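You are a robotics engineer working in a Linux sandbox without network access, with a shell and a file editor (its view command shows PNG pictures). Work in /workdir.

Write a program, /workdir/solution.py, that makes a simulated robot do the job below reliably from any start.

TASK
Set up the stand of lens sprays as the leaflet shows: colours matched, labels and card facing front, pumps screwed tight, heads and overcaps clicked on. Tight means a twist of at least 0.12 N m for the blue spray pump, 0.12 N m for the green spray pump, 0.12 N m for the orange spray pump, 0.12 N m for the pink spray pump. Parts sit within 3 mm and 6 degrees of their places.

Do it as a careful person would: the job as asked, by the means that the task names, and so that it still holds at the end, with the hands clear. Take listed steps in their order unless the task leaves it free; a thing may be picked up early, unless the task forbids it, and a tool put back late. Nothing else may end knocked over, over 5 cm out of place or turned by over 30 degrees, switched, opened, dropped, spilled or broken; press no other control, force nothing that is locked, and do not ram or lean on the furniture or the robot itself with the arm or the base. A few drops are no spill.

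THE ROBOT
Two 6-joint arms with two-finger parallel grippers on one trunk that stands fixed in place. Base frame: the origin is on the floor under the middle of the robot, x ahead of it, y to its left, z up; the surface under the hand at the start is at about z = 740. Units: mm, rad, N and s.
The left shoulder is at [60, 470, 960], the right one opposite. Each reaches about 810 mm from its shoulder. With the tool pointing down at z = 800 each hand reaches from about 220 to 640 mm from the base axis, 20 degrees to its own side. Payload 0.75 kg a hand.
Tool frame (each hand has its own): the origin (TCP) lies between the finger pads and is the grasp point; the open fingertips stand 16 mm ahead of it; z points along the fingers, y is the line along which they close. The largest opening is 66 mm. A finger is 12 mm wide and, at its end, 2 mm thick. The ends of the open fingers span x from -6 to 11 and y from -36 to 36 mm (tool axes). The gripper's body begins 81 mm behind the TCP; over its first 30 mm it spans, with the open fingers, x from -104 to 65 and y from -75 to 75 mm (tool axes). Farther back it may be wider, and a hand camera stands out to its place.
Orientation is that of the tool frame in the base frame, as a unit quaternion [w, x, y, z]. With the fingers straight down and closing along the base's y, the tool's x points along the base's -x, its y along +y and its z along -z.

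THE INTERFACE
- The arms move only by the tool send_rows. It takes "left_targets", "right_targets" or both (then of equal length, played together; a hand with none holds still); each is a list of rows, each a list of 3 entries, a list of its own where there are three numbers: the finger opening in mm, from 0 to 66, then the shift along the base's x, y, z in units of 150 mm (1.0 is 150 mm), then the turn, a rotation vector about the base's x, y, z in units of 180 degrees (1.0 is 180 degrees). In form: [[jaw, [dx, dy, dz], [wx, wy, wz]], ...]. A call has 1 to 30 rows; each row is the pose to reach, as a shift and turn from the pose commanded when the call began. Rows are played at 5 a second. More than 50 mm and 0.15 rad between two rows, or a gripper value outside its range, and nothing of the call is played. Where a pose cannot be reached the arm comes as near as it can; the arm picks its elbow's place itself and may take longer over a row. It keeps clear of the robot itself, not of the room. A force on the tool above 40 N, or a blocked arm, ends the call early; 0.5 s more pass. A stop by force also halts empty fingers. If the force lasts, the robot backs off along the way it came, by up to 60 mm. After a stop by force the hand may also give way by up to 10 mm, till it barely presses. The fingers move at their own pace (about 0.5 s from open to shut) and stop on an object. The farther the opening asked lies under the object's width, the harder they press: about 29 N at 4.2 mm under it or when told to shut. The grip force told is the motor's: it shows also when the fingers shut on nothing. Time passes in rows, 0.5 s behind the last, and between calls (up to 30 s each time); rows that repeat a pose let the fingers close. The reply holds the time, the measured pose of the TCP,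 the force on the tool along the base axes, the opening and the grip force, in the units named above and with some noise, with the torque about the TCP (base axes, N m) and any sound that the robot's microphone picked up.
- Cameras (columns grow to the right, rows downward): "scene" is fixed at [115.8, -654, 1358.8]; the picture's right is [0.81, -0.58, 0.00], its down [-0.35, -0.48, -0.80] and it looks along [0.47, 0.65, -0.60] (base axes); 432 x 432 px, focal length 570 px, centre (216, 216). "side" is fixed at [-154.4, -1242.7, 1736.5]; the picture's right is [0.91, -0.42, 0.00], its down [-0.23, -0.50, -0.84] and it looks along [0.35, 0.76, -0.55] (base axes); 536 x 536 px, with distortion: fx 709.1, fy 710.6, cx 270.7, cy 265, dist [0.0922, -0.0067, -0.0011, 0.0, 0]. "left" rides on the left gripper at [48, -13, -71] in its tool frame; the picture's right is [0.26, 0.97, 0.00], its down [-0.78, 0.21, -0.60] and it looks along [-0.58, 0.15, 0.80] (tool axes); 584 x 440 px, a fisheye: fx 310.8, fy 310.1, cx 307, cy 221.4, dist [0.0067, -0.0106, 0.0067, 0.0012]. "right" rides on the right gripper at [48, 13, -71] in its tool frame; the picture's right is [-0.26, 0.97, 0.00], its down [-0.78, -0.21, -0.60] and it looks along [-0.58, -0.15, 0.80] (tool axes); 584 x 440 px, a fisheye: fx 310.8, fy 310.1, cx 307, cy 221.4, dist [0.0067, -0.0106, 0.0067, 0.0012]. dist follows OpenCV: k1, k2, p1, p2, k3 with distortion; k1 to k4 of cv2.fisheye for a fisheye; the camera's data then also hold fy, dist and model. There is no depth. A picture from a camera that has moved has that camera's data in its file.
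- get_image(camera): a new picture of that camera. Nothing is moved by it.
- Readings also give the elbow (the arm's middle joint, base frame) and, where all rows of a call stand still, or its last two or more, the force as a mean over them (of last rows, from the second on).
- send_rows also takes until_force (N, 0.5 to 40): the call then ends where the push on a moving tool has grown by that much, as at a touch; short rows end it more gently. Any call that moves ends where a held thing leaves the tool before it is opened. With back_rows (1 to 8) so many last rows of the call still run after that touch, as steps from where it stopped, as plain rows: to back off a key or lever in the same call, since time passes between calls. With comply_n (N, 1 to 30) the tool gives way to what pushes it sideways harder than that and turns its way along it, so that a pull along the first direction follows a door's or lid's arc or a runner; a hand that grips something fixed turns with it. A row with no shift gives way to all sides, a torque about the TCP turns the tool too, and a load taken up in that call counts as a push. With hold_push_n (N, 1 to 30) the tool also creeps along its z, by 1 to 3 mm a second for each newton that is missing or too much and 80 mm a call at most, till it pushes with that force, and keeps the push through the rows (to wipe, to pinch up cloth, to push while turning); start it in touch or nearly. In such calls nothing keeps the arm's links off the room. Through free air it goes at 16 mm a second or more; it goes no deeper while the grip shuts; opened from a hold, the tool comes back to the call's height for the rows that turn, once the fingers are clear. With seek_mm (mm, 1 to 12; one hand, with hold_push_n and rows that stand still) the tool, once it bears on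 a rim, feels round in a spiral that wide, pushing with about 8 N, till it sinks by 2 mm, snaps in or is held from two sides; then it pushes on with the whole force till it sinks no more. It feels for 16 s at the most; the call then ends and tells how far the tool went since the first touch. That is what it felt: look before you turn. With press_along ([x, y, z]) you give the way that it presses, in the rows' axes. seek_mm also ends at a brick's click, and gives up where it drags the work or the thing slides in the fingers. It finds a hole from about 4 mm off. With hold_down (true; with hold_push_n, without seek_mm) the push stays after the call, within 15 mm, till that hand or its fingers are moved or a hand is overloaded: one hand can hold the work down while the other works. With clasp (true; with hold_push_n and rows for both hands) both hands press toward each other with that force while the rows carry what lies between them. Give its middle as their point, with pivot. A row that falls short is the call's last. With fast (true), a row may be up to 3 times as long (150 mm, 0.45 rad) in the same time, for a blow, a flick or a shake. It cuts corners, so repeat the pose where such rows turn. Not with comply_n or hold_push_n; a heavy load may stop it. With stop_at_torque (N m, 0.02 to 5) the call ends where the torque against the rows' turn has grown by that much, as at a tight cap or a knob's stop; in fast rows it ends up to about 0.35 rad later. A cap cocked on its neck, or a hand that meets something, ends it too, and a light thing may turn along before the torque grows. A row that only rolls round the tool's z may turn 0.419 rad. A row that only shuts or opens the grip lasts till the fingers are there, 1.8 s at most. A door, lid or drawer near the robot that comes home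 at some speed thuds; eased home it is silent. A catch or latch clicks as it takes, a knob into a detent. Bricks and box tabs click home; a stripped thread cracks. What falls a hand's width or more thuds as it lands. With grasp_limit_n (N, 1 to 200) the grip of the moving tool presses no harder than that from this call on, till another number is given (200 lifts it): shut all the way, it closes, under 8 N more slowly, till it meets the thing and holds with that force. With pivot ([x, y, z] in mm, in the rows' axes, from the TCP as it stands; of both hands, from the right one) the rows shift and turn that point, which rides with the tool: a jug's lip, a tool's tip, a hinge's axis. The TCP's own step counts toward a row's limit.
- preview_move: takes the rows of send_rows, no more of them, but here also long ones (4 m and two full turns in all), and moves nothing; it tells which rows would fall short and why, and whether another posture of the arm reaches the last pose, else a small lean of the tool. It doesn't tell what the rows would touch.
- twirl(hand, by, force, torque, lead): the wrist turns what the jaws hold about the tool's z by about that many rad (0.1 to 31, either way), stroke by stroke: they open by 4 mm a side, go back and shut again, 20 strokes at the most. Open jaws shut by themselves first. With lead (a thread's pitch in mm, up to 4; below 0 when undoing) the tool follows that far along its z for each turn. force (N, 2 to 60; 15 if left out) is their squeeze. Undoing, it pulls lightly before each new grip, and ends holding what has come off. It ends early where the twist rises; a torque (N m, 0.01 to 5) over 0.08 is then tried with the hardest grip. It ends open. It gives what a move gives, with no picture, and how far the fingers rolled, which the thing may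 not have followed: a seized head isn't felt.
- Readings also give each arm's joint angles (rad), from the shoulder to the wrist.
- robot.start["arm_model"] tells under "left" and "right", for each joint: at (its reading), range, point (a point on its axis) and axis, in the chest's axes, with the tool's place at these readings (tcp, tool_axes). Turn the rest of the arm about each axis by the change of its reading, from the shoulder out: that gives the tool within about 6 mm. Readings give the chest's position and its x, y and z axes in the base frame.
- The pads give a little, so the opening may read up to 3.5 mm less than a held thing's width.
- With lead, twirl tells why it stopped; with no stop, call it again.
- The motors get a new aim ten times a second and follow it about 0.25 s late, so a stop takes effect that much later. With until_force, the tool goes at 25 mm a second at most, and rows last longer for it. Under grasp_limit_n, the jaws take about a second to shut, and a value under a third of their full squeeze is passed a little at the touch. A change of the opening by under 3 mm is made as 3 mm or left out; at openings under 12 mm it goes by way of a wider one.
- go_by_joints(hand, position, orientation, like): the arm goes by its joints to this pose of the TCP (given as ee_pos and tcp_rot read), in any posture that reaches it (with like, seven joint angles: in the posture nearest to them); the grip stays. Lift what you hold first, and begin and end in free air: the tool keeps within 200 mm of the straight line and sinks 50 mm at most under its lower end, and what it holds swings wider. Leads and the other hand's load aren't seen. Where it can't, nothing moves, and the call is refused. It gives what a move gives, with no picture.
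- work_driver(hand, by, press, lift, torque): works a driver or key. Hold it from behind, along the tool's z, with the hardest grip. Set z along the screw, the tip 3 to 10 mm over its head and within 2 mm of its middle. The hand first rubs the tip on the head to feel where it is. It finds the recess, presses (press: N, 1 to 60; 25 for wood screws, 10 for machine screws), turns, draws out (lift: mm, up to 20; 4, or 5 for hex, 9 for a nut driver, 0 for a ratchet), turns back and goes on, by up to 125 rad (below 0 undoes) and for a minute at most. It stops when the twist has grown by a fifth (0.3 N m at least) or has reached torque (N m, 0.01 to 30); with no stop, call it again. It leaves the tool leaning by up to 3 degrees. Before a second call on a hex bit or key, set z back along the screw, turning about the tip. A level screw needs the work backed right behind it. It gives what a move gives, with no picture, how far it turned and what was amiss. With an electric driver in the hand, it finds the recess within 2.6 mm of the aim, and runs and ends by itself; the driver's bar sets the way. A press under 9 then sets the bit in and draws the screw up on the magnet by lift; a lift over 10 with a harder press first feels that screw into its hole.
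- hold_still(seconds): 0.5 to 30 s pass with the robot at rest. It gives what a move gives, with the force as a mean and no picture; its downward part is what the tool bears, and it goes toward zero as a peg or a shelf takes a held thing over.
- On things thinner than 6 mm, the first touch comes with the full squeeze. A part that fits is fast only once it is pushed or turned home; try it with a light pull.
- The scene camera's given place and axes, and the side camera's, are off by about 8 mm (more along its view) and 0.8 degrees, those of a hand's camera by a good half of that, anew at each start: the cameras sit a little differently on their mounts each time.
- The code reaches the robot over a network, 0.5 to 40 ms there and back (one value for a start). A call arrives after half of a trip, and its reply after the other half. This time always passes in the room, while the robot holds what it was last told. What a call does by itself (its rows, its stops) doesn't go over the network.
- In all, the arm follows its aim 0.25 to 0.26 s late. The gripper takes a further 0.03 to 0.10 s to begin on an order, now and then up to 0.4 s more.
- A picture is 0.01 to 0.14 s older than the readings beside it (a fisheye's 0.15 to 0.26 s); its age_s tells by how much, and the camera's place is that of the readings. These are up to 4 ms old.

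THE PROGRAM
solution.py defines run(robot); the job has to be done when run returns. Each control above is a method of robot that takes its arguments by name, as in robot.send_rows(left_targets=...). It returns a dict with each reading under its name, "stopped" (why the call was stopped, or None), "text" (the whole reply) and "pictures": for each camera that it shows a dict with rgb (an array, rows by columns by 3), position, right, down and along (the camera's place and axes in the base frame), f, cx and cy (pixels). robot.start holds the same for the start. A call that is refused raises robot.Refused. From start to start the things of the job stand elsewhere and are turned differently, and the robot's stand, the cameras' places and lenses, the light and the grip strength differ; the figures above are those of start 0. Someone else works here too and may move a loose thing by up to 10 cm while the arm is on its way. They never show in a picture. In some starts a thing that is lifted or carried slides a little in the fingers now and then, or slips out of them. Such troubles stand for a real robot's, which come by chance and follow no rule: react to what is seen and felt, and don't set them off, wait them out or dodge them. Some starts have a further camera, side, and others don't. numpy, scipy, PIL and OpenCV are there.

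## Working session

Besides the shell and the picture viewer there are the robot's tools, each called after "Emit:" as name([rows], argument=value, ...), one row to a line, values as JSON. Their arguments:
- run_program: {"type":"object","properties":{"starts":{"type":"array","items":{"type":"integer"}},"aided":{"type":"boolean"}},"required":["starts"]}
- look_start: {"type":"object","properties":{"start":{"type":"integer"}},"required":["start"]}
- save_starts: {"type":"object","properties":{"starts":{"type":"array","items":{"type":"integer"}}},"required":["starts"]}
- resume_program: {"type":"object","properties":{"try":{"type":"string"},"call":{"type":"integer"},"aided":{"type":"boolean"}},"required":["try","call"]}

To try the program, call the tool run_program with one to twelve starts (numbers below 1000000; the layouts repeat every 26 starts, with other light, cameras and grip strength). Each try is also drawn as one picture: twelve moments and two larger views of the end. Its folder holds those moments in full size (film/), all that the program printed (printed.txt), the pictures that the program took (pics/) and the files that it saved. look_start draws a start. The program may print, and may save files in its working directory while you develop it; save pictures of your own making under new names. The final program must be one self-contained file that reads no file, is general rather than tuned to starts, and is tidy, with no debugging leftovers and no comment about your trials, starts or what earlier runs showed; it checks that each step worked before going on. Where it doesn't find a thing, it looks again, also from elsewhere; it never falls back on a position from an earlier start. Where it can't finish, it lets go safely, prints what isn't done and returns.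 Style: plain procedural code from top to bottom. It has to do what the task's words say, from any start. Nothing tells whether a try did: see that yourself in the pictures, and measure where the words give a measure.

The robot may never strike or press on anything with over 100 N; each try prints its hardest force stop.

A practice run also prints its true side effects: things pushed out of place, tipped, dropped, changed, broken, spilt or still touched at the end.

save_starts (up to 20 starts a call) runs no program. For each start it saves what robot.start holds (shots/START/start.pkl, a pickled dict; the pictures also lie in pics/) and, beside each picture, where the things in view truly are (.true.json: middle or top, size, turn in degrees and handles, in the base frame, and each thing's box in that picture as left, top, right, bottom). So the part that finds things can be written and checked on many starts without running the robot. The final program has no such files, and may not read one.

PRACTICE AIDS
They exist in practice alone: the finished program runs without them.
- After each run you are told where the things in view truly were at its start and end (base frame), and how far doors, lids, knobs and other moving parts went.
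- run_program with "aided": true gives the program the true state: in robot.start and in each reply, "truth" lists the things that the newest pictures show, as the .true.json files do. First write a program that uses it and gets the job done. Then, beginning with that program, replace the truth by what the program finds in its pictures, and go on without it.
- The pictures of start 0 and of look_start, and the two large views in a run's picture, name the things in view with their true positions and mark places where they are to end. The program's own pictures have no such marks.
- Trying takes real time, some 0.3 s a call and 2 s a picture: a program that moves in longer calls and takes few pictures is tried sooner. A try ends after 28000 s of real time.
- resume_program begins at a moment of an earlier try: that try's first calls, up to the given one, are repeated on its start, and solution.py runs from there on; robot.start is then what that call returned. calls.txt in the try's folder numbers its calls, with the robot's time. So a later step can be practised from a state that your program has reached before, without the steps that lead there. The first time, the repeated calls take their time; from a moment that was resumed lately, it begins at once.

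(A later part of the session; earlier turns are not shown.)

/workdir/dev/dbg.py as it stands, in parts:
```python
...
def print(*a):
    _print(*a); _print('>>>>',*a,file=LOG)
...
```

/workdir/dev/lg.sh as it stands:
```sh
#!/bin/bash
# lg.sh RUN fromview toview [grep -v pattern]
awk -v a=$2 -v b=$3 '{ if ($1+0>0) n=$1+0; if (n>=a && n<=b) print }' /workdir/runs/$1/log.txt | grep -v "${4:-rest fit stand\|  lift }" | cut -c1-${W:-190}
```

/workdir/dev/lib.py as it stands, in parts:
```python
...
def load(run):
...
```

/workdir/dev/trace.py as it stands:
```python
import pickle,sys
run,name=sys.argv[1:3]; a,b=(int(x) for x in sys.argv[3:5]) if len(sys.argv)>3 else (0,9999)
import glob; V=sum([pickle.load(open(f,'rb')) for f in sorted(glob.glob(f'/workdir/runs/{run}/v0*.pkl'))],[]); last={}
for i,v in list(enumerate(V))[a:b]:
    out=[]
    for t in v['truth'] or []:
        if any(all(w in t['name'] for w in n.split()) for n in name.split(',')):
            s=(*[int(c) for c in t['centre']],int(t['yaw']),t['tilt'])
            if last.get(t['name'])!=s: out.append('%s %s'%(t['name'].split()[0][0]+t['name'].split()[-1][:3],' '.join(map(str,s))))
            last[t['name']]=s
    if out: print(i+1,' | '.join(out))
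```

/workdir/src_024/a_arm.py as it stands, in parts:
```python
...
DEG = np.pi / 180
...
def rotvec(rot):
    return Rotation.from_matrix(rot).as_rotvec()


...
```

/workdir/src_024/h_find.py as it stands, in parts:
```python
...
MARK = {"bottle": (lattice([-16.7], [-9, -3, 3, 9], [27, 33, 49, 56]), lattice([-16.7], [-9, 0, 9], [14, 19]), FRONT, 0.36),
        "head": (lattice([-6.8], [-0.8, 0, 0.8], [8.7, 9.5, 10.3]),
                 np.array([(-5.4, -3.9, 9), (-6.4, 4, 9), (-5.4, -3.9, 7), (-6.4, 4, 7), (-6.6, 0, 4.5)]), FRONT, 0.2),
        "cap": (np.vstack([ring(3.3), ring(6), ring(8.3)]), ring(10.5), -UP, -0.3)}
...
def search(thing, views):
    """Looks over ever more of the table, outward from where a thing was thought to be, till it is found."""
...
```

View /tmp/m.png

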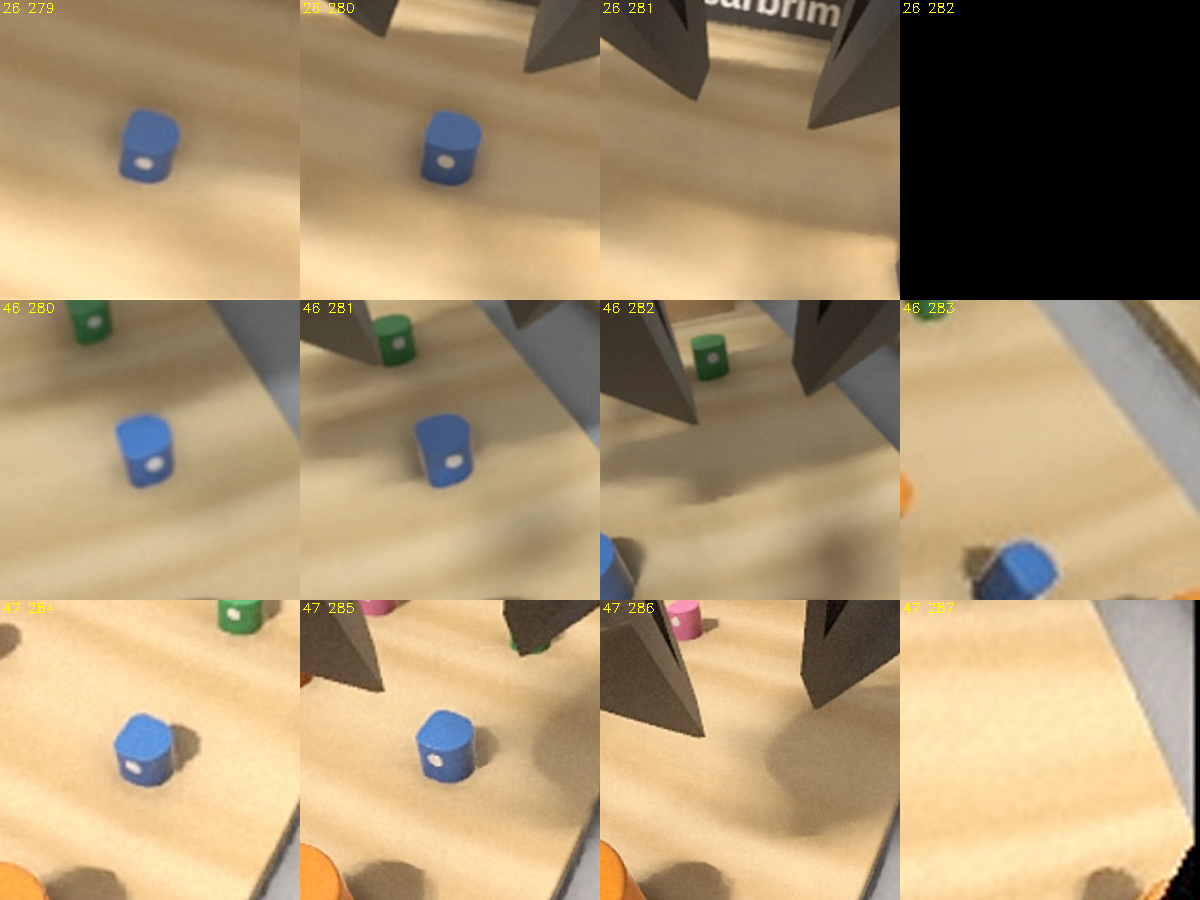

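```bash
cd /workdir && dev/lg.sh 024_start26 240 258; echo; python3 dev/trace.py 024_start26 "pink pump,pink bottle" 240 262; echo ======; dev/lg.sh 024_start36 206 220; python3 dev/trace.py 024_start36 "pink pump,pink bottle" 206 222;  echo =====; dev/lg.sh 024_start35 192 206; python3 dev/trace.py 024_start35 "pink pump,pink bottle" 192 210
```

```text
 240 rest fit pink pump 0.55 [2.02 0.05 0.72] -0.0
 241 rest fit pink pump 0.52 [-0.8   0.1  -0.23] 0.0
 241     desc (3.4)4.0/3.3 (0.5)3.1/0.5 (0.2)2.6/2.4 [0.34 0.32] 0.2 
 241 width 24.2 19.0
 242 held fit pink pump [0.51 0.41] [-0.66 -0.23 -0.4 ] [ 0.55 -0.27 -0.45]
 243 held fit pink pump [0.56 0.46] [ 0.8   0.01 -0.56] [ 0.05 -0.04 -0.02]
 243 rest fit pink bottle 0.54 [-0.2  -0.14  0.71] 1.16
 244 WATCHED True
 245 held fit pink pump [0.56 0.46] [-0.42  0.61  0.11] [ 0.   -0.24 -0.01]
 245 rest fit pink bottle 0.49 [-0.69 -0.37  0.79] 1.02
 246 rest fit pink bottle 0.56 [-0.67  0.37  0.36] 0.28
 246   side 0.43 [-0.04  0.33  0.69] angle 95.8 depth -0.35 rest -0.65
 246     desc (4.4)4.0/3.2 (1.2)4.0/4.7 (1.4)4.0/-0.7 (3.0)4.0/6.8 (3.0)0.0/-0.1 (1.1)0.0/-0.1 (2.5)0.0/0.7 (2.0)0.0/0.2 (2.4)0.0/-0.6 (0.5)0.0/0.3 (0.9)0.0/0.0 [ 0.37 -0.82] 65.8 
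 247 held fit pink pump [0.57] [ 0.   -0.18 -0.12] [0.   0.16 0.  ]
 247 rest fit pink bottle 0.52 [-0.78 -0.69  0.92] 1.23
 248 rest fit pink bottle 0.52 [-0.6   0.39  0.43] 0.33
 248   side 0.47 [-1.4   0.78  0.34] angle 90.85 depth -0.57 rest -0.11
 248   MISS pink pump [ 0.43 -0.55] 65.52 [-0.56  0.53  0.17]
 248     desc (0.7)1.5/-0.2 (1.4)1.7/0.4 (1.4)0.0/2.2 (0.9)0.0/0.5 (0.8)0.0/-0.9 (1.0)0.0/0.4 (1.7)0.0/1.2 (1.3)0.0/-0.1 (1.1)0.0/-0.2 (0.1)4.0/2.3 (1.7)4.0/2.8 (1.7)4.0/3.4 (2.8)4.0/2.3 (4.
 248   DOWN pink pump [ 3.33  2.57 15.43] [0.8, 0.0, 2.7]
 248     desc (3.5)0.0/2.3 (1.5)0.0/1.0 (0.6)0.0/0.0 [-0.05  0.02] 12.1 
 249 held fit pink pump [0.42 0.35] [-0.01 -0.16  0.3 ] [ 0.05 -1.04 -0.04]
 249 rest fit pink bottle 0.61 [-1.05 -0.91  0.55] 0.9
 250 rest fit pink bottle 0.5 [-0.58  0.35  0.42] 0.76
 250   side 0.5 [ 0.52 -0.24  0.29] angle 92.95 depth -0.68 rest -0.32
 250   MISS pink pump [-1.28  0.02] 12.32 [0.21 0.75 0.69]
 250     desc (1.3)0.0/0.2 (0.2)4.0/0.3 (1.0)0.0/-0.0 (0.8)0.0/0.1 (0.9)0.0/0.0 (0.3)4.0/0.0 (0.4)4.0/0.2 [ 0.39 -0.13] 11.5 STOP
 251 held fit pink pump [0.43 0.35] [-0.66 -0.11  0.44] [ 0.17 -0.41 -0.15]
 251 rest fit pink bottle 0.56 [-1.31 -1.14  0.17] 1.01
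 252 rest fit pink bottle 0.48 [-0.55  0.32  0.33] 0.76
 252   side 0.48 [-0.23 -0.02  0.28] angle 91.77 depth -0.93 rest -0.15
 252   DOWN pink pump [ 1.28  0.11 11.98] [-6.1, -4.0, 10.6]
 252     RUB 23 12.0 1.3,0.1,12.0 1.3,0.2,12.0 1.2,0.3,12.0 0.7,0.1,11.9 -1.0,0.2,12.2 -0.3,0.1,12.0 -0.3,-0.1,11.8 0.5,0.6,11.8 0.8,0.7,11.6 1.2,1.1,11.4 0.9,1.1,11.5 -0.0,0.6,11.5 -1.3,-0.
 252     desc (2.4)4.0/0.4 (3.2)4.0/2.4 (3.0)4.0/9.0 [2.88 2.65] -1.0 
 252   DOWN pink pump [ 1.53  1.73 -0.97] [-0.9, -1.1, 13.7]
 254 rest fit pink bottle 0.21 [ 0.09 -0.12 -0.03] -2.81
 254 rest fit pink pump 0.33 [ 0.43 -1.25  6.14] -0.0
 254 rest fit pink bottle 0.21 [-0.08 -0.13  0.1 ] -2.17
 254 rest fit pink pump 0.12 [0.47 0.18 1.9 ] -0.0
 254 RESULT pink pump [ 0.44 -1.24  6.14] -3.18 [0.33 0.1 ]
>>>> pink pump: it does not sit on the neck
 254 TROUBLE fit_pump 1416
 256 rest fit pink bottle 0.47 [-0.08 -0.15 -0.26] -1.59
 256 rest fit pink pump 0.48 [ 0.83  0.38 -0.45] -0.0
 256 MARK screw_pink 1422
 256 ARC right 9 105.0 55.0
 257 rest fit pink bottle 0.27 [0.35 0.24 0.42] -1.89
 257 rest fit pink pump 0.34 [2.7  2.63 0.29] 0.0
 258 rest fit pink bottle 0.3 [ 0.27 -0.32  0.59] 0.24
 258 rest fit pink pump 0.3 [2.11 3.73 1.44] -0.0

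241 pbot 511 -72 796 -90 0 | ppum 638 -175 795 -90 0
242 ppum 639 -176 866 -90 0
243 ppum 502 -99 898 -60 1
244 ppum 513 -76 891 -60 0
247 ppum 512 -72 877 -60 1
249 ppum 511 -72 823 -59 2
250 ppum 511 -73 823 -59 2
251 ppum 512 -73 823 -60 2
253 ppum 511 -72 822 -58 7
261 pbot 511 -73 796 -90 0 | ppum 511 -73 817 -178 0
262 pbot 511 -72 796 -90 0 | ppum 511 -72 816 63 0
======
 206 held fit pink pump [0.54 0.44] [-0.4  -0.22 -0.02] [ 0.2  -1.59 -0.22]
 206 rest fit pink bottle 0.61 [-0.26  0.31  0.3 ] 0.47
 207 rest fit pink bottle 0.55 [ 0.35  0.16 -0.22] -0.2
 207   side 0.53 [-1.81 -0.18 -0.23] angle 60.52 depth -2.86 rest 1.41
 207   MISS pink pump [ 0.85 -0.67] 62.92 [-1.06 -1.15 -0.07]
 207     desc (1.1)0.0/1.9 (0.4)4.0/0.4 (1.7)4.0/4.4 (2.7)4.0/2.9 (2.5)4.0/3.2 (3.1)4.0/3.7 (2.8)4.0/4.3 (2.9)4.0/4.9 (2.0)4.0/3.8 (2.0)4.0/4.0 (3.1)4.0/3.3 (2.5)4.0/4.4 (2.1)4.0/4.0 (2.8)2.
 207   DOWN pink pump [ 0.94  1.78 15.69] [0.6, 0.9, 2.4]
 207     desc (1.2)0.0/2.9 [-0.08 -0.27] 12.8 
 208 held fit pink pump [0.38 0.32] [ 1.38  0.09 -0.77] [ 0.26  2.08 -0.23]
 208 rest fit pink bottle 0.63 [-0.44  0.46  0.37] 0.62
 209 rest fit pink bottle 0.52 [ 0.35  0.17 -0.39] -0.0
 209   side 0.5 [ 1.87  0.25 -1.25] angle 59.6 depth -0.43 rest 0.32
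 209   MISS pink pump [0.37 0.38] 12.22 [-0.41  1.89 -0.4 ]
 209     desc (0.5)0.0/-0.2 (1.1)0.0/-0.5 (1.8)0.0/-0.6 (0.7)0.0/-0.0 (0.4)4.0/0.7 (0.9)0.0/0.5 (0.5)0.0/0.1 (0.1)4.0/0.0 (0.0)4.0/0.7 [0.47 0.68] 11.6 STOP
 210 held fit pink pump [0.34 0.27] [-0.52  0.11 -0.05] [-0.37  0.15  0.24]
 210 rest fit pink bottle 0.64 [-1.07  0.22 -0.18] 0.36
 211 rest fit pink bottle 0.47 [-0.19  0.2  -0.44] -0.11
 211   side 0.47 [-0.36 -0.43 -0.06] angle 59.07 depth -0.81 rest 0.1
 211   DOWN pink pump [ 1.03  0.3  11.78] [-3.7, -5.8, 10.8]
 211     RUB 21 11.8 1.1,0.2,11.8 1.3,0.2,11.8 1.5,0.3,11.8 0.8,0.2,11.8 0.7,0.3,11.7 -0.6,-0.5,11.9 -0.1,-0.2,11.8 0.2,-0.4,11.5 1.1,0.4,11.1 1.3,0.6,10.9 1.1,0.5,11.0 -0.0,-0.4,11.3 -1.4,-
 211     desc (0.3)4.0/0.5 (0.3)4.0/0.1 (0.6)4.0/0.3 [1.23 0.36] 9.4 STOP
 212 held fit pink pump [0.3  0.24] [-1.14 -0.16 -0.38] [ 1.25  1.85 -0.97]
 212 rest fit pink bottle 0.62 [-0.96  0.43 -0.52] 0.19
 213 rest fit pink bottle 0.41 [-0.3   0.27 -0.74] -0.4
 213   side 0.41 [-0.74 -0.84  0.49] angle 58.35 depth -1.86 rest -0.35
 213   DOWN pink pump [ 1.27  0.55 11.2 ] [-1.5, -2.6, 20.6]
 214 ALONG [0.37 0.28] [ 0.69  0.11 13.18]
 216 rest fit pink bottle 0.24 [-0.25  0.46  0.05] 0.82
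 216 rest fit pink pump 0.15 [-0.22  1.27  0.85] 0.0
 216 rest fit pink bottle 0.25 [-0.32  0.41 -0.12] 0.63
 216 rest fit pink pump 0.33 [-1.15 -1.21 -2.93] 0.0
 216 RESULT pink pump [3.15 0.87 4.21] -0.19 [0.15 0.28]
>>>> pink pump: it does not sit on the neck
 216 TROUBLE fit_pump 1236
 218 rest fit pink bottle 0.43 [-0.02  0.11  0.07] 0.15
 218 rest fit pink pump 0.36 [-0.59  0.23  0.59] 0.0
 218 MARK screw_pink 1240
 218 ARC right 9 120.0 65.0
 219 rest fit pink bottle 0.23 [0.21 0.01 0.1 ] -0.7
 219 rest fit pink pump 0.32 [0.77 3.47 1.55] -0.0
 220 rest fit pink bottle 0.23 [0.14 0.04 0.15] -0.78
 220 rest fit pink pump 0.31 [0.84 2.5  3.09] -0.0
207 pbot 464 -121 796 -92 0 | ppum 464 -121 873 -78 0
208 ppum 464 -121 823 -78 1
210 pbot 463 -122 796 -92 0 | ppum 464 -122 822 -78 2
211 ppum 464 -122 822 -78 3
212 ppum 463 -122 822 -76 6
213 ppum 463 -122 822 -76 7
214 pbot 463 -122 796 -93 0 | ppum 464 -121 835 -76 6
215 pbot 464 -121 796 -93 0 | ppum 464 -121 822 -78 6
=====
 192 WATCHED True
 193 held fit pink pump [0.52 0.39] [0.02 0.33 0.01] [ 0.03  0.06 -0.08]
 193 rest fit pink bottle 0.47 [-0.49  0.21  0.01] 0.27
 194 rest fit pink bottle 0.44 [-0.3   0.04  0.51] -1.83
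 194   side 0.41 [-0.24  0.46 -0.03] angle 68.33 depth 0.02 rest 0.19
 194     desc (1.5)4.0/3.7 (1.1)4.0/3.0 (0.7)4.0/0.8 (2.4)4.0/3.2 (0.9)4.0/5.1 (1.0)0.0/0.7 (1.2)0.0/0.2 (1.2)0.0/0.7 (0.5)0.0/0.0 [-0.19  0.12] 63.1 
 195 held fit pink pump [0.57] [ 0.12 -0.06 -0.33] [-0.11 -0.15 -0.02]
 195 rest fit pink bottle 0.5 [-0.44  0.21  0.44] 0.02
 196 rest fit pink bottle 0.44 [-0.4  -0.    0.33] -1.68
 196   side 0.44 [-0.32 -0.71 -0.34] angle 63.82 depth -0.15 rest 0.45
 196   MISS pink pump [-0.36  0.01] 63.45 [-0.18  0.14 -0.1 ]
 196     desc (0.4)4.0/4.6 (0.4)4.0/2.1 (0.1)4.0/4.1 (1.4)4.0/3.1 (0.3)4.0/4.2 (0.2)4.0/3.8 (0.6)4.0/5.9 (0.8)4.0/3.2 (1.3)4.0/2.6 (0.8)4.0/6.2 (1.6)4.0/4.1 (1.5)4.0/2.7 (1.1)1.7/2.5 [ 0.39 
 196   DOWN pink pump [ 0.39 -0.84 14.17] [-0.8, -0.2, 2.6]
 196     desc (1.2)0.0/1.2 (1.3)0.0/0.3 (1.3)0.0/-0.8 (0.7)0.0/0.7 (0.6)0.0/0.1 (0.6)0.0/0.8 (0.9)0.0/-0.1 [0.01 1.48] 11.9 
 197 held fit pink pump [0.42 0.35] [-0.45 -0.13  0.07] [ 0.45  0.   -0.35]
 197 rest fit pink bottle 0.72 [-0.99  0.87 -0.07] -0.66
 198 rest fit pink bottle 0.34 [-0.65 -0.03 -0.06] -0.78
 198   side 0.34 [ 0.59 -0.39  0.4 ] angle 62.57 depth 0.03 rest -0.71
 198   MISS pink pump [0.41 1.02] 11.87 [-0.51  0.14  0.19]
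 198     desc (1.1)0.0/0.2 (1.7)0.0/-0.3 (0.6)0.0/0.0 (0.4)4.0/0.4 (0.9)0.0/0.1 (0.4)4.0/-0.0 (2.4)4.0/0.3 [2.04 1.39] 11.2 STOP
 199 held fit pink pump [0.42 0.35] [ 0.13  0.05 -0.06] [ 0.03 -0.17 -0.04]
 199 rest fit pink bottle 0.69 [-0.09  1.39 -0.17] 0.01
 200 rest fit pink bottle 0.27 [ 0.12  0.12 -0.34] -0.29
 200   side 0.27 [ 0.23 -0.44  0.14] angle 62.0 depth 0.03 rest -0.31
 200   DOWN pink pump [ 1.3   1.09 11.37] [-5.4, -5.4, 10.0]
 200     RUB 23 11.4 1.3,0.9,11.3 0.9,0.5,11.5 0.8,0.7,11.5 0.5,0.4,11.4 -0.3,0.2,11.1 -0.4,0.2,11.1 -0.7,-0.1,11.1 -0.6,0.3,11.1 1.0,1.3,11.2 1.3,1.1,11.2 0.0,0.0,11.1 -0.5,-1.1,10.9 -1.5,-
 200     desc (1.7)4.0/0.4 (2.3)4.0/0.9 (3.3)4.0/11.3 [3.08 1.52] -2.1 
 200   DOWN pink pump [ 1.76 -0.37 -2.06] [-4.2, -2.5, 12.1]
 202 rest fit pink bottle 0.26 [-0.11  0.1   0.19] 0.75
 202 rest fit pink pump 0.13 [ 0.37 -0.48  1.81] 0.0
 202 rest fit pink bottle 0.28 [-0.09  0.1   0.19] 0.82
 202 rest fit pink pump 0.09 [ 0.3  -0.56  2.41] -0.0
>>>> pink pump: the pink pump is not seen in its place
 202 TROUBLE fit_pump 1165
 204 rest fit pink bottle 0.28 [-0.21 -0.85  0.06] 0.31
 204 rest fit pink pump 0.38 [-1.    2.9   3.01] 0.0
 204 MARK screw_pink 1171
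 204 ARC right 9 105.0 65.0
 205 rest fit pink bottle 0.27 [ 0.53 -0.45  0.55] -0.1
 205 rest fit pink pump 0.35 [-1.45  5.57  1.38] 0.0
 206 rest fit pink bottle 0.25 [ 0.43 -0.71  0.67] 0.38
 206 rest fit pink pump 0.19 [2.43 3.23 1.11] 0.0
193 pbot 461 -71 796 -91 0 | ppum 461 -73 892 -75 1
194 ppum 461 -72 892 -75 1
195 ppum 461 -70 875 -75 0
197 ppum 461 -69 823 -75 1
199 pbot 462 -70 796 -91 0 | ppum 463 -69 823 -75 0
201 pbot 462 -71 796 -91 0 | ppum 462 -71 822 -78 7
208 ppum 463 -71 822 -81 6
209 pbot 462 -70 796 -91 0 | ppum 462 -70 817 165 0
210 pbot 462 -71 796 -93 0 | ppum 462 -71 816 45 0
```

```bash
cd /workdir && cat dev/hs.py; python3 dev/hs.py pump 024 | cut -c1-200
```

```text
import sys,glob,re
for run in sys.argv[2:]:
  for d in sorted(glob.glob(f'/workdir/runs/{run}_*')):
    cur=None; out={}
    for l in open(d+'/log.txt'):
        m=re.search(r'MARK (\w+?)_(\w+)',l)
        if m and m[1] not in('held','screw'): cur=m[2] if m[1]==sys.argv[1] else None
        if not cur: continue
        o=out.setdefault(cur,[])
        f=lambda s:[float(x) for x in s.split()]
        if m:=re.search(r'MISS \w+ \w+ \[(.*?)\] (\S+)',l): v=f(m[1]); o.append('m%.1f@%.1f'%((v[0]**2+v[1]**2)**.5,float(m[2])))
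        elif m:=re.search(r'(DOWN|PRESSED) \w+ \w+ \[(.*?)\]',l): v=f(m[2]); o.append(m[1][0]+'%.1f@%.1f'%((v[0]**2+v[1]**2)**.5,v[2]))
        elif m:=re.search(r'RUB (\d+)',l): o.append('RUB'+m[1])
        elif 'snap' in l: o.append('SNAP')
        elif ' TOP ' in l: o.append('TOP')
        elif '>>>>' in l: o.append('!!')
    for c,o in out.items(): print(d.split('t')[-1],c[0],' '.join(o)[:200])
26 b m0.7@64.3 D1.2@15.1 m1.2@12.4 D0.5@6.4
26 g m0.7@63.3 D1.0@14.5 m1.3@13.2 D1.0@5.8
26 o m1.1@65.2 D1.8@14.3 m0.4@12.1 D0.7@6.1
26 p m0.7@65.5 D4.2@15.4 m1.3@12.3 D1.3@12.0 RUB23 D2.3@-1.0 !!
32 b m2.0@61.3 m1.2@60.9 D1.5@55.7 m1.1@12.2 D0.9@12.0 RUB12 D0.5@5.7
32 g m0.9@64.5 D3.9@14.1 m0.3@12.0 D0.5@11.9 RUB7 D0.2@6.2
32 o m1.1@64.4 D1.8@15.0 m0.5@13.1 D0.9@12.1 RUB23 D0.9@11.3 m1.3@14.9 D1.0@12.2 RUB6 D1.2@6.3
32 p m2.0@64.4 m1.3@63.5 D2.1@15.4 m1.1@13.7 D0.9@6.0
35 b m0.3@64.0 D1.0@14.2 m0.2@12.2 D0.5@12.1 RUB8 D0.4@6.3
35 g m0.4@63.7 D2.3@15.6 m0.2@13.3 D1.0@5.8
35 o m0.8@62.1 D1.7@15.2 m0.2@12.2 D0.3@6.2
35 p m0.4@63.5 D0.9@14.2 m1.1@11.9 D1.7@11.4 RUB23 D1.8@-2.1 !!
36 b m0.3@65.2 D1.0@13.7 m0.6@9.5 D0.2@6.4
36 g m0.8@65.3 D3.0@15.6 m0.9@12.4 D1.5@12.0 RUB14 D0.3@6.2
36 o m1.0@64.5 D2.0@15.6 m0.5@14.0 D0.7@6.1
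36 p m1.1@62.9 D2.0@15.7 m0.5@12.2 D1.1@11.8 RUB21 D1.4@11.2 !!
38 b m1.7@64.1 m0.7@63.7 D2.9@15.7 m0.8@12.7 D1.0@12.2 RUB22 D2.0@11.7 m0.8@13.2 D0.6@12.2 RUB5 D0.8@8.0
38 g m2.4@64.3 m1.4@64.4 D2.2@15.1 m0.9@12.3 D0.3@6.2
38 o m0.3@65.5 D1.1@15.2 m0.4@15.6 D0.5@6.3
38 p m1.3@63.5 D3.0@15.4 m0.4@12.3 D0.1@6.5
41 b m1.2@61.7 D1.3@14.0 m1.0@15.3 D0.1@6.3
41 g m0.3@66.3 D0.7@15.6 m1.0@12.9 D0.5@12.2 RUB11 D0.4@5.9
41 o m0.3@65.1 D1.4@15.1 m0.9@12.2 D1.1@12.2 RUB20 D2.1@7.3
41 p m0.5@66.0 D2.1@14.4 m0.9@11.0 D3.1@5.8
44 b m0.8@63.6 D1.9@15.3 m1.3@13.1 D1.0@12.2 RUB12 D0.7@6.2
44 g m0.2@64.8 D1.8@15.1 m1.4@12.1 D0.5@6.4
44 o m0.9@61.8 D1.9@15.2 m1.2@12.3 D1.0@12.2 RUB13 D0.8@11.3 m0.1@12.9 D0.8@11.9 RUB12 D1.8@5.2
44 p m0.9@65.2 D1.6@15.0 m0.8@13.1 D0.7@11.9 RUB8 D0.5@6.4
45 b m3.0@65.2 m0.5@62.9 D1.7@46.4 m2.1@13.4 m1.6@11.9 m0.9@14.0 D0.6@12.1 RUB13 D0.7@6.1
45 g m0.4@62.6 D1.4@14.4 m1.1@12.1 D0.4@12.0 RUB10 D0.7@6.2
45 o m0.4@62.5 D1.1@14.3 m1.5@11.8 D0.2@11.8 RUB23 D1.2@6.1
45 p m0.3@65.6 D0.6@13.3 m0.5@11.6 D0.5@6.0
46 b m0.4@64.7 D2.6@15.2 m0.6@12.2 D0.7@12.2 RUB13 D0.6@6.2
46 g m1.1@62.2 D2.3@15.0 m1.8@11.7 m1.1@13.0 D0.8@6.6
46 o m0.8@62.7 D2.9@15.6 m1.1@13.7 D0.6@11.9 RUB12 D1.4@6.2
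46 p m0.4@64.0 D1.5@15.5 m0.2@13.7 D0.7@6.3
47 b m0.7@64.3 D1.9@13.9 m0.3@12.0 D0.2@6.2
47 g m0.6@64.5 D2.9@14.9 m1.0@12.2 D1.1@11.4 RUB6 D0.3@6.9
47 o m1.8@65.1 m1.4@64.1 D1.1@14.4 m2.1@14.3 m1.2@14.7 m0.9@15.1 D2.2@12.4 RUB0 D5.5@11.6 m1.8@14.2 m0.6@14.5 D1.3@12.1 RUB16 D0.6@4.2
47 p m1.0@63.5 D1.6@14.5 m1.2@12.9 D0.9@6.1
49 b m0.6@65.3 D0.9@14.9 m1.0@14.0 D0.8@6.5
49 g m1.3@59.8 D3.4@14.6 m0.3@9.3 D0.2@6.1
49 o m1.6@63.2 m1.7@63.5 m1.5@63.1 D2.9@15.5 m0.7@12.1 D1.2@11.7 RUB18 D1.6@11.1 m0.5@15.8 D1.3@12.1 RUB3 D0.5@6.2
49 p m0.5@62.9 D3.3@14.2 m0.5@13.1 D0.6@12.4 RUB0 D0.5@6.2
51 b m1.2@63.2 D0.8@15.2 m1.3@13.3 D0.8@12.0 RUB13 D0.1@6.4
51 g m0.8@61.2 D3.5@13.8 m1.0@12.3 D1.2@12.2 RUB13 D0.6@4.1
51 o m0.5@63.2 D2.4@14.7 m2.0@11.9 m1.0@11.6 D0.6@6.0
```

```bash
cd /workdir && grep -h ">>>>" runs/024_start*/log.txt | sort | uniq -c | sort -rn | cut -c1-200; for r in runs/024_start*; do echo $r $(tail -1 $r/calls.txt | cut -c1-60); done
```

```text
     13 >>>> orange cap: the orange cap is not found
      8 >>>> The stand is set up.
      5 >>>> card: the card is not where it was
      3 >>>> pink bottle: the pink bottle is not where it was
      3 >>>> blue head: the fingers did not close on the blue head
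      2 >>>> pink pump: it does not sit on the neck
      2 >>>> pink bottle: the pink bottle is not found
      2 >>>> orange cap: it does not click on
      2 >>>> green bottle: the green bottle cannot be brought to its place as it is held
      2 >>>> enough
      2 >>>> card: it does not sit down in the groove
      1 >>>> pink pump: the pink pump is not seen in its place
      1 >>>> pink bottle: the pink bottle is not seen in its place
      1 >>>> pink bottle: the pink bottle does not go into its place
      1 >>>> pink bottle: the fingers did not close on the pink bottle
      1 >>>> orange head: the orange head is not where it was
      1 >>>> orange head: the orange head is not seen in its place
      1 >>>> orange head: the orange head is not found
      1 >>>> orange head: the orange head cannot be brought to its place as it is held
      1 >>>> orange cap: the orange cap is not where it was
      1 >>>> orange cap: the orange cap is not seen in its place
      1 >>>> green cap: the green pump is not where it was
      1 >>>> green cap: the green cap is not where it was
      1 >>>> card: the left arm was stopped: stopped in row 5 (left hand): the held thing left the tool; the commanded pose is now the measured one
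      1 >>>> card: the left arm was stopped: stopped in row 3 (left hand): the force on the tool passed its limit at 40 N (the readings are from after the stop); the commanded pose is now the measured
      1 >>>> card: the left arm was stopped: stopped in row 2 (left hand): the force on the tool passed its limit at 40 N (the readings are from after the stop); the commanded pose is now the measured
      1 >>>> card: its corner does not find the groove
      1 >>>> card: it is not seen in the hand
      1 >>>> blue head: the blue head is not where it was
      1 >>>> Not done: orange cap
      1 >>>> Not done: card
runs/024_start26 2382 3075.7 s send_rows
runs/024_start32 2462 3150.3 s send_rows
runs/024_start35 2123 2746.5 s send_rows
runs/024_start36 2352 3408.8 s send_rows
runs/024_start38 2166 2711.4 s send_rows
runs/024_start41 2801 3842.2 s get_image
runs/024_start44 2351 3070.6 s send_rows
runs/024_start45 2520 3151.4 s send_rows
runs/024_start46 2329 2994.3 s send_rows
runs/024_start47 2429 3045.6 s send_rows
runs/024_start49 2232 2910.2 s send_rows
runs/024_start51 2531 3060.3 s get_image
```

```bash
cd /workdir && cat > dev/cs.py <<'E'
import sys,glob,re
for run in sys.argv[1:]:
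  for d in sorted(glob.glob(f'/workdir/runs/{run}*')):
    o=[]
    for l in open(d+'/log.txt'):
        f=lambda s:[float(x) for x in s.split()]
        if m:=re.search(r'^ *(\d+) PLAN card (.*)',l): o.append('\n '+m[1]+' '+re.sub(r"[\[\]\(\)',]|\.0\b",'',m[2])+':')
        elif m:=re.search(r'^ *(\d+) MARK card_over',l): o.append('\n   '+m[1]+'>')
        elif m:=re.search(r' corner \[(.*?)\] \[(.*?)\]',l): v=f(m[1]); o.append('%.0f,%.0f,%.0f'%tuple(v))
        elif m:=re.search(r' (SINK|LEVEL|SWEEP|DOWNC|ENDS) ?(.*)',l): o.append(m[1][:2]+m[2])
        elif m:=re.search(r'MISS card (\S+) \[(.*?)\]',l): o.append('END %s %s'%(m[1],m[2]))
        elif '>>>> card' in l: o.append('!!'+l[10:40].strip())
    print(d.split('t')[-1],' '.join(o).replace('-0,','0,'))
E
python3 dev/cs.py 024
```

```text
26 
 91 left 158 -85 30  4.2 -90 30  0.5 4: 
 94 right 158 88 60  3.1 90 60  2 0: 
 105 left 158 -90 30  3.5 -88 35  3.5 0: 
   110> -5,-5,22 -3,-2,21 -3,-1,19 -1,0,17 0,0,18 0,0,17 0,0,16 1,0,15 0,0,15 0,1,14 1,1,13 1,-5,11 0,-5,4 1,-5,2 END 0.64  0.25 -2.05 
 434 left 158 -84 34  3.6 -91 30  1.3 4: 
   439> 0,-1,28 -3,-2,26 -3,-1,23 0,1,17 0,0,19 0,-1,19 0,-1,18 0,-1,18 -1,-1,13 0,-1,13 0,-3,2 0,-4,3 END 0.34  3.69 -1.73
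32 
 436 left 158 -70 30  18.7 -92 30  2.5 20: !!the left arm was stopped: sto !!the left arm was stopped: sto !!the card is not where it was !!the card is not where it was
35 
 384 left 158 -86 60  1.2 -91 60  1.5 0: 
   389> -3,3,16 0,0,16 -1,-1,16 1,-2,16 1,-6,14 1,-11,14 2,-15,12 END 0.38 11.99  9.44 !!it does not sit down in the g 
 400 left 158 -88 53  1.5 -90 60  0.8 0: 
   405> -1,-4,33 -3,0,21 -2,0,21 2,-1,24 1,-1,24 0,0,21 0,0,19 0,-1,18 1,3,23 0,0,16 0,1,14 0,2,12 0,1,5 0,0,3 END 0.19  3.09 -0.29
36 
 468 left 158 -85 30  3 -93 30  1.4 4: 
   473> -2,0,27 -2,0,23 -2,0,21 1,0,21 1,0,21 0,0,20 -1,0,17 0,1,16 0,-3,7 0,-5,4 END 0.3  2.26 -1.5 
38 
 370 left 158 -86 20  8.3 -92 20  5.9 4: 
   376> 0,0,24 1,0,24 -1,-1,23 -3,-2,22 -2,-2,22 -1,-2,22 2,-1,20 0,-1,18 0,-1,18 4,0,26 2,2,22 -3,0,24 -2,0,22 4,0,22 0,-1,22 -3,-1,21 -1,-1,22 1,0,23 6,0,23 4,0,23 -2,1,20 2,0,20 0,-1,20 -1,0,19 -5,-1,25 -5,-2,26 -4,0,25 -2,1,21 0,1,20 0,0,20 0,0,20 0,1,16 0,1,15 -1,-7,21 -1,-9,17 -1,-10,17 0,-13,12 END 0.31 13.2   5.13 !!it does not sit down in the g 
 416 right 158 92 36  3.1 88 30  0.5 4: 
   420> 0,0,35 1,0,33 1,0,31 -1,0,27 -2,0,24 -1,0,23 -1,-1,20 0,-1,16 0,-1,16 1,-1,15 1,-1,6 0,0,-1 END 0.34 -0.93 -2.2 
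41 
 550 left 158 -73 20  18.7 -90 20  4.3 17: !!the left arm was stopped: sto 
 554 right 158 89 30  3.6 90 30  3.6 0: !!the card is not where it was
44 
 83 left 158 -81 30  7.4 -91 30  0.5 8: 
 86 right 158 88 60  3.1 89 60  2 0: 
 99 left 158 -91 30  4.9 -88 35  6 0: 
   104> 0,-4,27 -3,-2,23 -3,-1,23 2,0,19 3,1,16 1,1,16 1,1,16 1,1,14 0,1,13 0,-3,11 1,-4,4 1,-5,-1 END 0.6 -0.23 -1.18 
 431 left 158 -88 35  6.3 -93 30  4.5 0: 
   436> 3,0,32 -1,0,28 0,-1,24 -2,-1,21 -2,-1,20 -2,-1,20 -2,0,20 0,0,18 0,1,15 0,1,15 0,0,6 -1,-1,4 -1,-1,-0 END 0.29  1.41 -0.77
45 
 404 left 158 -75 20  16.2 -89 20  7.4 14: 
   410> 3,0,34 -4,10,30 -1,5,27 0,1,25 0,0,23 2,0,22 1,-1,21 0,-1,21 -1,-1,21 -1,-1,21 -1,-1,21 -1,-1,20 -1,-1,20 4,-4,42 2,-4,35 3,0,30 -2,1,28 2,1,26 1,0,21 1,0,21 2,-1,21 2,-3,20 2,-4,20 0,-4,20 -2,-2,20 -3,-1,23 -3,-1,23 -3,-1,23 -2,-1,23 -2,0,23 -1,0,23 0,-1,24 -1,0,21 -1,-1,21 -1,-1,21 0,-1,18 0,-4,20 0,-5,20 1,-2,18 2,-6,42 1,-6,40 1,1,28 7,0,30 5,-6,33 -3,-3,22 0,-1,19 0,-3,20 1,-4,20 1,-4,20 -1,-4,22 0,-7,21 0,-5,21 -20,-5,30 -12,-5,23 -6,-5,20 -1,-4,20 -2,-2,20 1,1,20 1,1,19 1,1,19 1,1,19 -13,6,16 -5,8,20 -1,-1,25 2,-2,25 2,-1,20 0,0,21 -1,-1,20 !!its corner does not find the 
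 479 right 158 91 20  5.3 91 20  6.3 0: 
   484> -2,-3,30 0,-4,28 -2,-3,23 -1,-2,23 -1,0,22 0,1,22 -2,2,20 -2,2,20 -1,1,20 0,1,19 0,0,14 0,0,13 0,2,9 0,0,-1 END 0.46 -1.22  2.23
46 
 80 left 158 -84 40  3.9 -90 40  0.2 4: 
 83 right 158 89 60  3 90 60  2 0: 
 94 left 158 -90 30  3.5 -88 35  3.7 0: 
   99> -2,-3,24 -2,-2,20 -2,-2,17 -2,-1,17 -1,0,17 -1,0,15 0,0,15 0,0,15 0,0,14 0,-5,10 0,-7,5 0,-7,1 END 0.45 1.82 0.21 
 431 left 158 -84 34  3.6 -91 30  0.6 4: 
   436> 1,0,26 1,0,26 -1,0,24 -2,0,22 -2,0,22 -2,0,22 -2,0,22 -2,0,22 -1,0,22 0,0,21 1,0,20 1,-1,20 1,-1,17 0,-1,17 0,-1,15 0,-2,10 0,-3,4 END 0.36  1.73 -0.85
47 
 83 left 158 -85 40  3.4 -89 40  0.2 4: 
 86 right 158 90 50  3.1 91 50  2 0: 
 100 left 158 -90 40  3.2 -87 45  2.4 0: 
   105> 0,-5,30 -4,-2,20 -4,0,20 2,1,20 1,3,14 1,2,16 2,-1,17 1,-2,15 0,-2,15 0,-2,13 1,-1,1 1,-1,1 END 0.66  1.02 -0.46 
 442 left 158 -86 44  3.4 -89 40  2.6 0: 
   447> 0,-2,28 -1,-3,26 -4,0,21 -1,0,20 0,1,19 1,-1,19 1,-2,19 0,-2,19 0,-2,19 2,0,20 2,0,20 1,0,19 0,0,17 0,0,17 0,0,17 0,-2,17 0,-2,16 0,-2,8 0,-1,-0 END 0.32 -0.16 -0.47
49 
 79 left 158 -85 40  2.8 -91 40  0.2 4: 
 82 right 158 89 60  3.1 89 60  2 0: 
 93 left 158 -90 50  3 -86 55  2.2 0: 
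   98> 2,-6,25 -3,-5,22 -2,-2,21 -1,-1,20 0,1,19 2,1,17 2,1,17 2,2,15 0,2,14 1,-5,7 0,-6,6 1,-6,1 END 0.33 -0.4  -5.44 
 425 left 158 -84 34  2.9 -91 30  0.8 4: 
   429> 0,-1,24 -1,0,20 -1,1,20 -1,1,20 -1,0,20 0,-1,18 0,-1,16 0,-1,15 0,-2,5 0,-2,-1 END 0.35 -1.22 -0.65
51 
 465 left 158 -86 20  7.9 -92 20  5.3 4: 
   471> 1,-26,60 -6,-10,52 -6,-15,62 -5,-7,59 -2,-3,53 3,-3,53 0,-4,53 -1,-4,53 -1,-3,52 -1,-3,51 -1,-2,51 1,-18,71 -4,-15,67 -5,-6,90 11,-13,156 -26,13,57 -20,-11,66 -12,-14,67 -7,-13,68 -7,-13,75 -6,-9,67 -6,-7,61 -5,-20,80 -6,-11,68 -6,-15,87 -7,-10,91 -7,-4,77 -7,-2,94 -15,1,98 -29,-1,102 !!it is not seen in the hand 
 505 right 158 92 48  3.1 91 50  2 0: !!the card is not where it was 
 509 right 158 85 62  4.5 90 60  3.4 0: !!the card is not where it was
```

```bash
cd /workdir && cat > /tmp/a.py <<'E'
exec(open('/workdir/dev/lib.py').read())
for d in sorted(glob.glob('/workdir/runs/024_*')):
    run=d.split('/')[-1]; M=pickle.load(open(d+'/marks.pkl','rb'))
    first=min(M,key=lambda k:M[k][0]); T=M[first][1]['things']
    c=T['card',None]['pose']; s=T['stand',None]['pose']
    tr=pickle.load(open(d+'/views.pkl','rb'))[2]
    t=[x for x in tr if 'card' in x['name']]
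    print(run[-2:],int(run[-2:])%26,'card',c[:3,3],rotvec(c[:3,:3])/DEG,'stand',s[:3,3],(rotvec(s[:3,:3])/DEG)[2].round(1),[(x['name'],x['centre'],x['tilt']) for x in t], M[first][1]['offset']['left'].round(3))
E
python3 /tmp/a.py; dev/lg.sh 024_start32 434 446 "xxx" | cut -c1-170; dev/lg.sh 024_start45 403 410 "xxx" | cut -c1-170;  dev/lg.sh 024_start41 549 556 "xxx" | cut -c1-170
```

```text
26 0 card [643.11 176.64 751.53] [ 0.01 -2.02 -0.4 ] stand [521.91  17.14 752.07] -0.4 [('header card', [640.0, 180.0, 835.0], 2)] [ 0.04  0.01 -0.01 -0.11 -0.01  0.02]
32 6 card [699.52 119.16 759.03] [ 0.02 -2.63 -1.07] stand [577.53 -38.87 757.72] -1.0 [('header card', [690.0, 130.0, 835.0], 2)] [ 0.   -0.01 -0.01  0.03 -0.03 -0.01]
35 9 card [585.38 191.01 750.23] [-0.02 -1.8   1.  ] stand [468.66  28.09 750.42] 1.0 [('header card', [590.0, 180.0, 835.0], 2)] [ 0.01  0.    0.01 -0.07  0.04 -0.03]
36 10 card [596.33 126.17 751.85] [ 0.01 -2.15 -0.56] stand [474.89 -32.75 751.44] -0.5 [('header card', [590.0, 130.0, 835.0], 2)] [ 0.02  0.   -0.01 -0.03 -0.02  0.04]
38 12 card [642.78  71.17 749.73] [ 0.01 -1.72 -0.89] stand [521.11 -87.48 749.68] -0.9 [('header card', [640.0, 80.0, 835.0], 2)] [ 0.01  0.01 -0.01  0.02 -0.03 -0.02]
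41 15 card [697.    75.19 750.57] [ 0.01 -1.98 -0.61] stand [576.93 -83.22 750.76] -0.6 [('header card', [690.0, 80.0, 835.0], 2)] [-0.01 -0.    0.    0.05 -0.03 -0.06]
44 18 card [646.18 124.7  752.29] [ 0.01 -2.14 -0.72] stand [525.32 -33.91 751.53] -0.5 [('header card', [640.0, 130.0, 835.0], 2)] [ 0.01  0.01 -0.01  0.01 -0.01  0.04]
45 19 card [698.07 134.86 750.94] [-0.01 -1.78  0.37] stand [579.85 -25.69 751.44] 0.5 [('header card', [690.0, 130.0, 835.0], 2)] [-0.01 -0.    0.01  0.01 -0.03  0.01]
46 20 card [650.   229.36 753.74] [ 0.   -2.58 -0.13] stand [529.77  69.64 753.25] -0.1 [('header card', [640.0, 230.0, 835.0], 2)] [ 0.01 -0.   -0.   -0.03 -0.03  0.  ]
47 21 card [595.13  79.94 749.38] [ 0.   -1.89 -0.11] stand [475.05 -80.13 749.89] -0.1 [('header card', [590.0, 80.0, 835.0], 2)] [ 0.   -0.    0.01  0.   -0.02  0.  ]
49 23 card [594.69 128.65 749.29] [ 0.   -1.98 -0.18] stand [474.31 -30.78 749.16] -0.2 [('header card', [590.0, 130.0, 835.0], 2)] [-0.02  0.   -0.    0.06 -0.   -0.06]
51 25 card [643.02  77.43 752.01] [ 0.01 -2.06 -0.28] stand [522.93 -81.91 751.61] -0.4 [('header card', [640.0, 80.0, 835.0], 2)] [-0.02 -0.   -0.01  0.07  0.02  0.  ]
 434 rest fit stand 0.37 [-0.54 -0.14 -0.38] 0.04
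 434 rest fit pink bottle 0.39 [-0.07 -0.02  0.06] 0.15
 434 rest fit pink pump 0.32 [ 0.02 -0.02 -0.04] -0.0
 434 rest fit pink cap 0.48 [-1.58 -0.27  1.02] 0.0
 434     desc (1.0)2.2/0.8 (0.2)3.4/2.4 (0.9)0.0/1.5 [ 0.13 -1.16] -0.5 
 434    press [-0.19  0.47 -0.4 ] [-5.57, -4.96, 4.69]
 434    press [-0.65  0.35 -1.41] [-2.92, -2.69, 9.92]
 434    press [-0.41  0.61 -1.6 ] [-0.29, 0.63, 13.09]
 434   SAID heard: snap
 434    press [-0.09  0.91 -2.3 ] [0.42, 0.02, 16.09]
 436 rest fit stand 0.38 [-0.6  -0.96 -0.25] -0.16
 436 rest fit pink bottle 0.41 [-0.05 -0.12  0.01] -0.26
 436 rest fit pink pump 0.35 [-0.17 -0.06  0.1 ] -0.0
 436 rest fit pink cap 0.5 [-0.5  -0.11  0.49] -0.0
 436 rest fit stand 0.37 [-0.33 -0.13 -0.32] -0.23
 436 rest fit pink bottle 0.37 [-0.09 -0.14 -0.37] -0.05
 436 rest fit pink pump 0.34 [-0.02 -0.07 -0.09] -0.0
 436 rest fit pink cap 0.5 [-0.14 -0.06  0.08] -0.0
 436 RESULT pink cap [-0.49 -0.13  0.49] -0.19 [0.5  0.42]
 436 SNAPPED 1 0
 436 MARK card 2398
 436 PLAN card ([('left', (158), [([-70.0, 30.0], '', 18.7), ([-92.0, 30.0], '', 2.5)])], 20)
 437 rest fit card 0.66 [ 1.81 -0.74  1.66] 0.18
 438 rest fit card 0.6 [-0.39  0.18 -0.62] -0.17
 439 rest fit card 0.55 [ 0.1  -0.23 -0.1 ] -0.06
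 439     desc (1.7)4.0/3.8 (1.3)0.0/1.3 (0.6)1.3/0.3 (0.4)1.0/1.0 [ 0.39 -0.1 ] 0.1 
 439 width 18.2 10.4
 439    lift [-2.23  0.74 -0.3 ] [ 0.5   0.17 -0.77]
 439    lift [-1.95  0.59 -0.27] [ 0.69  0.34 -0.58]
 439    lift [-1.86  0.19  0.23] [ 0.7   0.17 -0.74]
 439    lift [-0.75 -1.79  3.28] [ 0.33 -0.51 -0.49]
 439    lift [-0.98 -2.77  5.8 ] [-0.02 -0.04 -0.14]
 439    lift [-1.61 -3.02 13.61] [-0.38  0.38  0.12]
 439    lift [-2.08 -3.32 19.58] [-0.26  0.6   0.02]
 439    lift [-2.17 -4.44 23.89] [ 0.12  0.05 -0.43]
 439    lift [-2.98 -4.96 24.68] [ 0.    0.42 -0.5 ]
 439    lift [-2.11 -5.63 27.25] [ 0.17  0.39 -0.38]
 439    lift [-3.22 -5.4  27.44] [ 0.28  0.68 -0.7 ]
 439    lift [-2.32 -5.47 28.05] [ 0.24  0.46 -0.7 ]
 439   SAID stopped in row 3 (left hand): the force on the tool passed its limit at 40 N (the readings are from after the stop); the commanded pose is now the measured on
>>>> card: the left arm was stopped: stopped in row 3 (left hand): the force on the tool passed its limit at 40 N (the readings are from after the stop); the commanded po
 439 TROUBLE card_to_slot 2426
 440 rest fit stand 0.34 [-0.39  1.54  0.51] 0.09
 440   SAID stopped in row 5 (left hand): the held thing left the tool; the commanded pose is now the measured one
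>>>> card: the left arm was stopped: stopped in row 5 (left hand): the held thing left the tool; the commanded pose is now the measured one
 440 TROUBLE card_to_slot 2431
 441 rest fit stand 0.34 [ 0.08 -0.26 -0.55] -0.02
 442 rest fit card 0.06 [-1.26  1.55 -0.37] -0.0
 443 rest fit card 0.08 [ 2.42 -0.74  0.04] 0.26
 444 rest fit card 0.14 [ 1.55 -0.05 -0.55] 0.61
>>>> card: the card is not where it was
 444 TROUBLE card_to_slot 2446
 445 rest fit stand 0.33 [ 0.53 -0.96 -0.05] 0.13
 446 rest fit card 0.06 [ 0.87  1.24 -1.52] -0.47
 404 rest fit stand 0.44 [-0.47 -0.55 -1.15] 0.05
 404 rest fit pink bottle 0.44 [-0.36 -0.23  0.11] -0.98
 404 rest fit pink pump 0.37 [-0.16 -0.07  0.13] 0.0
 404 rest fit pink cap 0.47 [-0.45 -0.2   0.47] 0.0
 404 rest fit stand 0.42 [ 0.09  0.1  -0.6 ] 0.04
 404 rest fit pink bottle 0.39 [-0.82 -0.38 -0.59] -1.36
 404 rest fit pink pump 0.35 [-0.19 -0.11 -0.02] 0.0
 404 rest fit pink cap 0.47 [-0.23 -0.15  0.21] 0.0
 404 RESULT pink cap [-0.45 -0.19  0.47] -0.36 [0.47 0.4 ]
 404 SNAPPED 1 0
 404 MARK card 2283
 404 PLAN card ([('left', (158), [([-75.0, 20.0], '', 16.2), ([-89.0, 20.0], '', 7.4)])], 14)
 405 rest fit card 0.63 [ 3.34 -3.76  3.9 ] -0.29
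 406 rest fit card 0.55 [-0.48  0.56 -0.77] -0.19
 407 rest fit card 0.49 [ 0.12 -0.23 -0.85] -0.03
 407     desc (2.8)0.0/0.1 [0.01 0.29] 0.1 
 407 width 5.8 12.6
 407    lift [ 0.12 -1.05  1.45] [ 0.41  0.12 -0.18]
 407    lift [-0.09 -1.17  1.57] [ 0.37  0.28 -0.18]
 407    lift [-1.4  -1.27  4.65] [ 0.55  0.   -0.25]
 407    lift [-1.2  -1.76  9.47] [ 0.26 -0.11 -0.13]
 407    lift [-1.21 -1.66 13.2 ] [-0.08  0.11 -0.01]
 407    lift [-0.7  -1.79 17.26] [-0.37  0.49  0.05]
 407    lift [ 2.73  3.5  29.74] [-0.55  0.35  0.39]
 407    lift [ 1.72  2.49 37.37] [-0.37 -0.2   0.31]
 407 width 2.9 2.3
 408 held fit card [0.08 0.67] [ 10.17  -1.99 -14.36] [2.49 5.06 0.6 ]
 408 MARK card_left 2305
 410 rest fit stand 0.46 [ 0.03 -0.05  1.17] -0.15
 410 held fit card [0.36 0.39 0.23 0.21 0.1  0.07] [3.41 3.23 1.29] [-2.88  0.35 -0.6 ]
 410 MARK card_over 2313
 549 TROUBLE click_on 2764
 550 rest fit stand 0.39 [-0.97 -0.22 -0.6 ] -0.04
 550 MARK card 2766
 550 PLAN card ([('left', (158), [([-73.0, 20.0], '', 18.7), ([-90.0, 20.0], '', 4.3)])], 17)
 551 rest fit card 0.61 [2.41 0.49 0.48] 0.17
 552 rest fit card 0.53 [-0.18  0.12  0.14] -0.2
 553 rest fit card 0.49 [ 0.04 -0.16 -0.19] -0.08
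 553     desc (1.3)3.2/3.1 (0.3)2.0/0.4 (0.2)1.6/0.1 (0.4)1.5/3.6 [-0.23 -0.42] -2.1 
 553 width 6.5 23.1
 553    lift [-1.02 -0.29 -0.05] [ 0.26 -0.31 -0.39]
 553    lift [-1.18 -0.24  0.01] [ 0.69 -0.01 -0.53]
 553    lift [-1.09 -0.43  0.31] [ 0.77 -0.05 -0.44]
 553    lift [-0.56 -3.15 12.42] [-0.37 -0.65 -0.21]
 553    lift [-1.52 -3.59 17.09] [-0.28 -0.05 -0.27]
 553    lift [-2.67 -4.14 18.35] [ 0.05  0.45 -0.36]
 553    lift [-2.9  -5.32 21.91] [ 0.28  0.57 -0.66]
 553    lift [-2.36 -5.56 26.45] [-0.03  0.43 -0.43]
 553    lift [-2.15 -5.15 26.33] [-0.04  0.66 -0.26]
 553    lift [-2.63 -4.88 25.93] [-0.04  0.85 -0.42]
 553    lift [-2.64 -3.53 25.03] [ 0.15  1.05 -0.44]
 553   SAID stopped in row 2 (left hand): the force on the tool passed its limit at 40 N (the readings are from after the stop); the commanded pose is now the measured on
>>>> card: the left arm was stopped: stopped in row 2 (left hand): the force on the tool passed its limit at 40 N (the readings are from after the stop); the commanded po
 553 TROUBLE card_to_slot 2793
 554 rest fit stand 0.38 [ 0.53  0.29 -0.66] 0.1
 554 PLAN card ([('right', (158), [([89.0, 30.0], '', 3.6), ([90.0, 30.0], '', 3.6)])], 0)
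 555 held fit card [0.15 0.14 0.13 0.14 0.15 0.09] [ 0.19 -1.63 -0.79] [-0.24  0.28 -0.14]
>>>> card: the card is not where it was
 555 TROUBLE card_to_slot 2801
>>>> enough
 555 MARK end 2801
```

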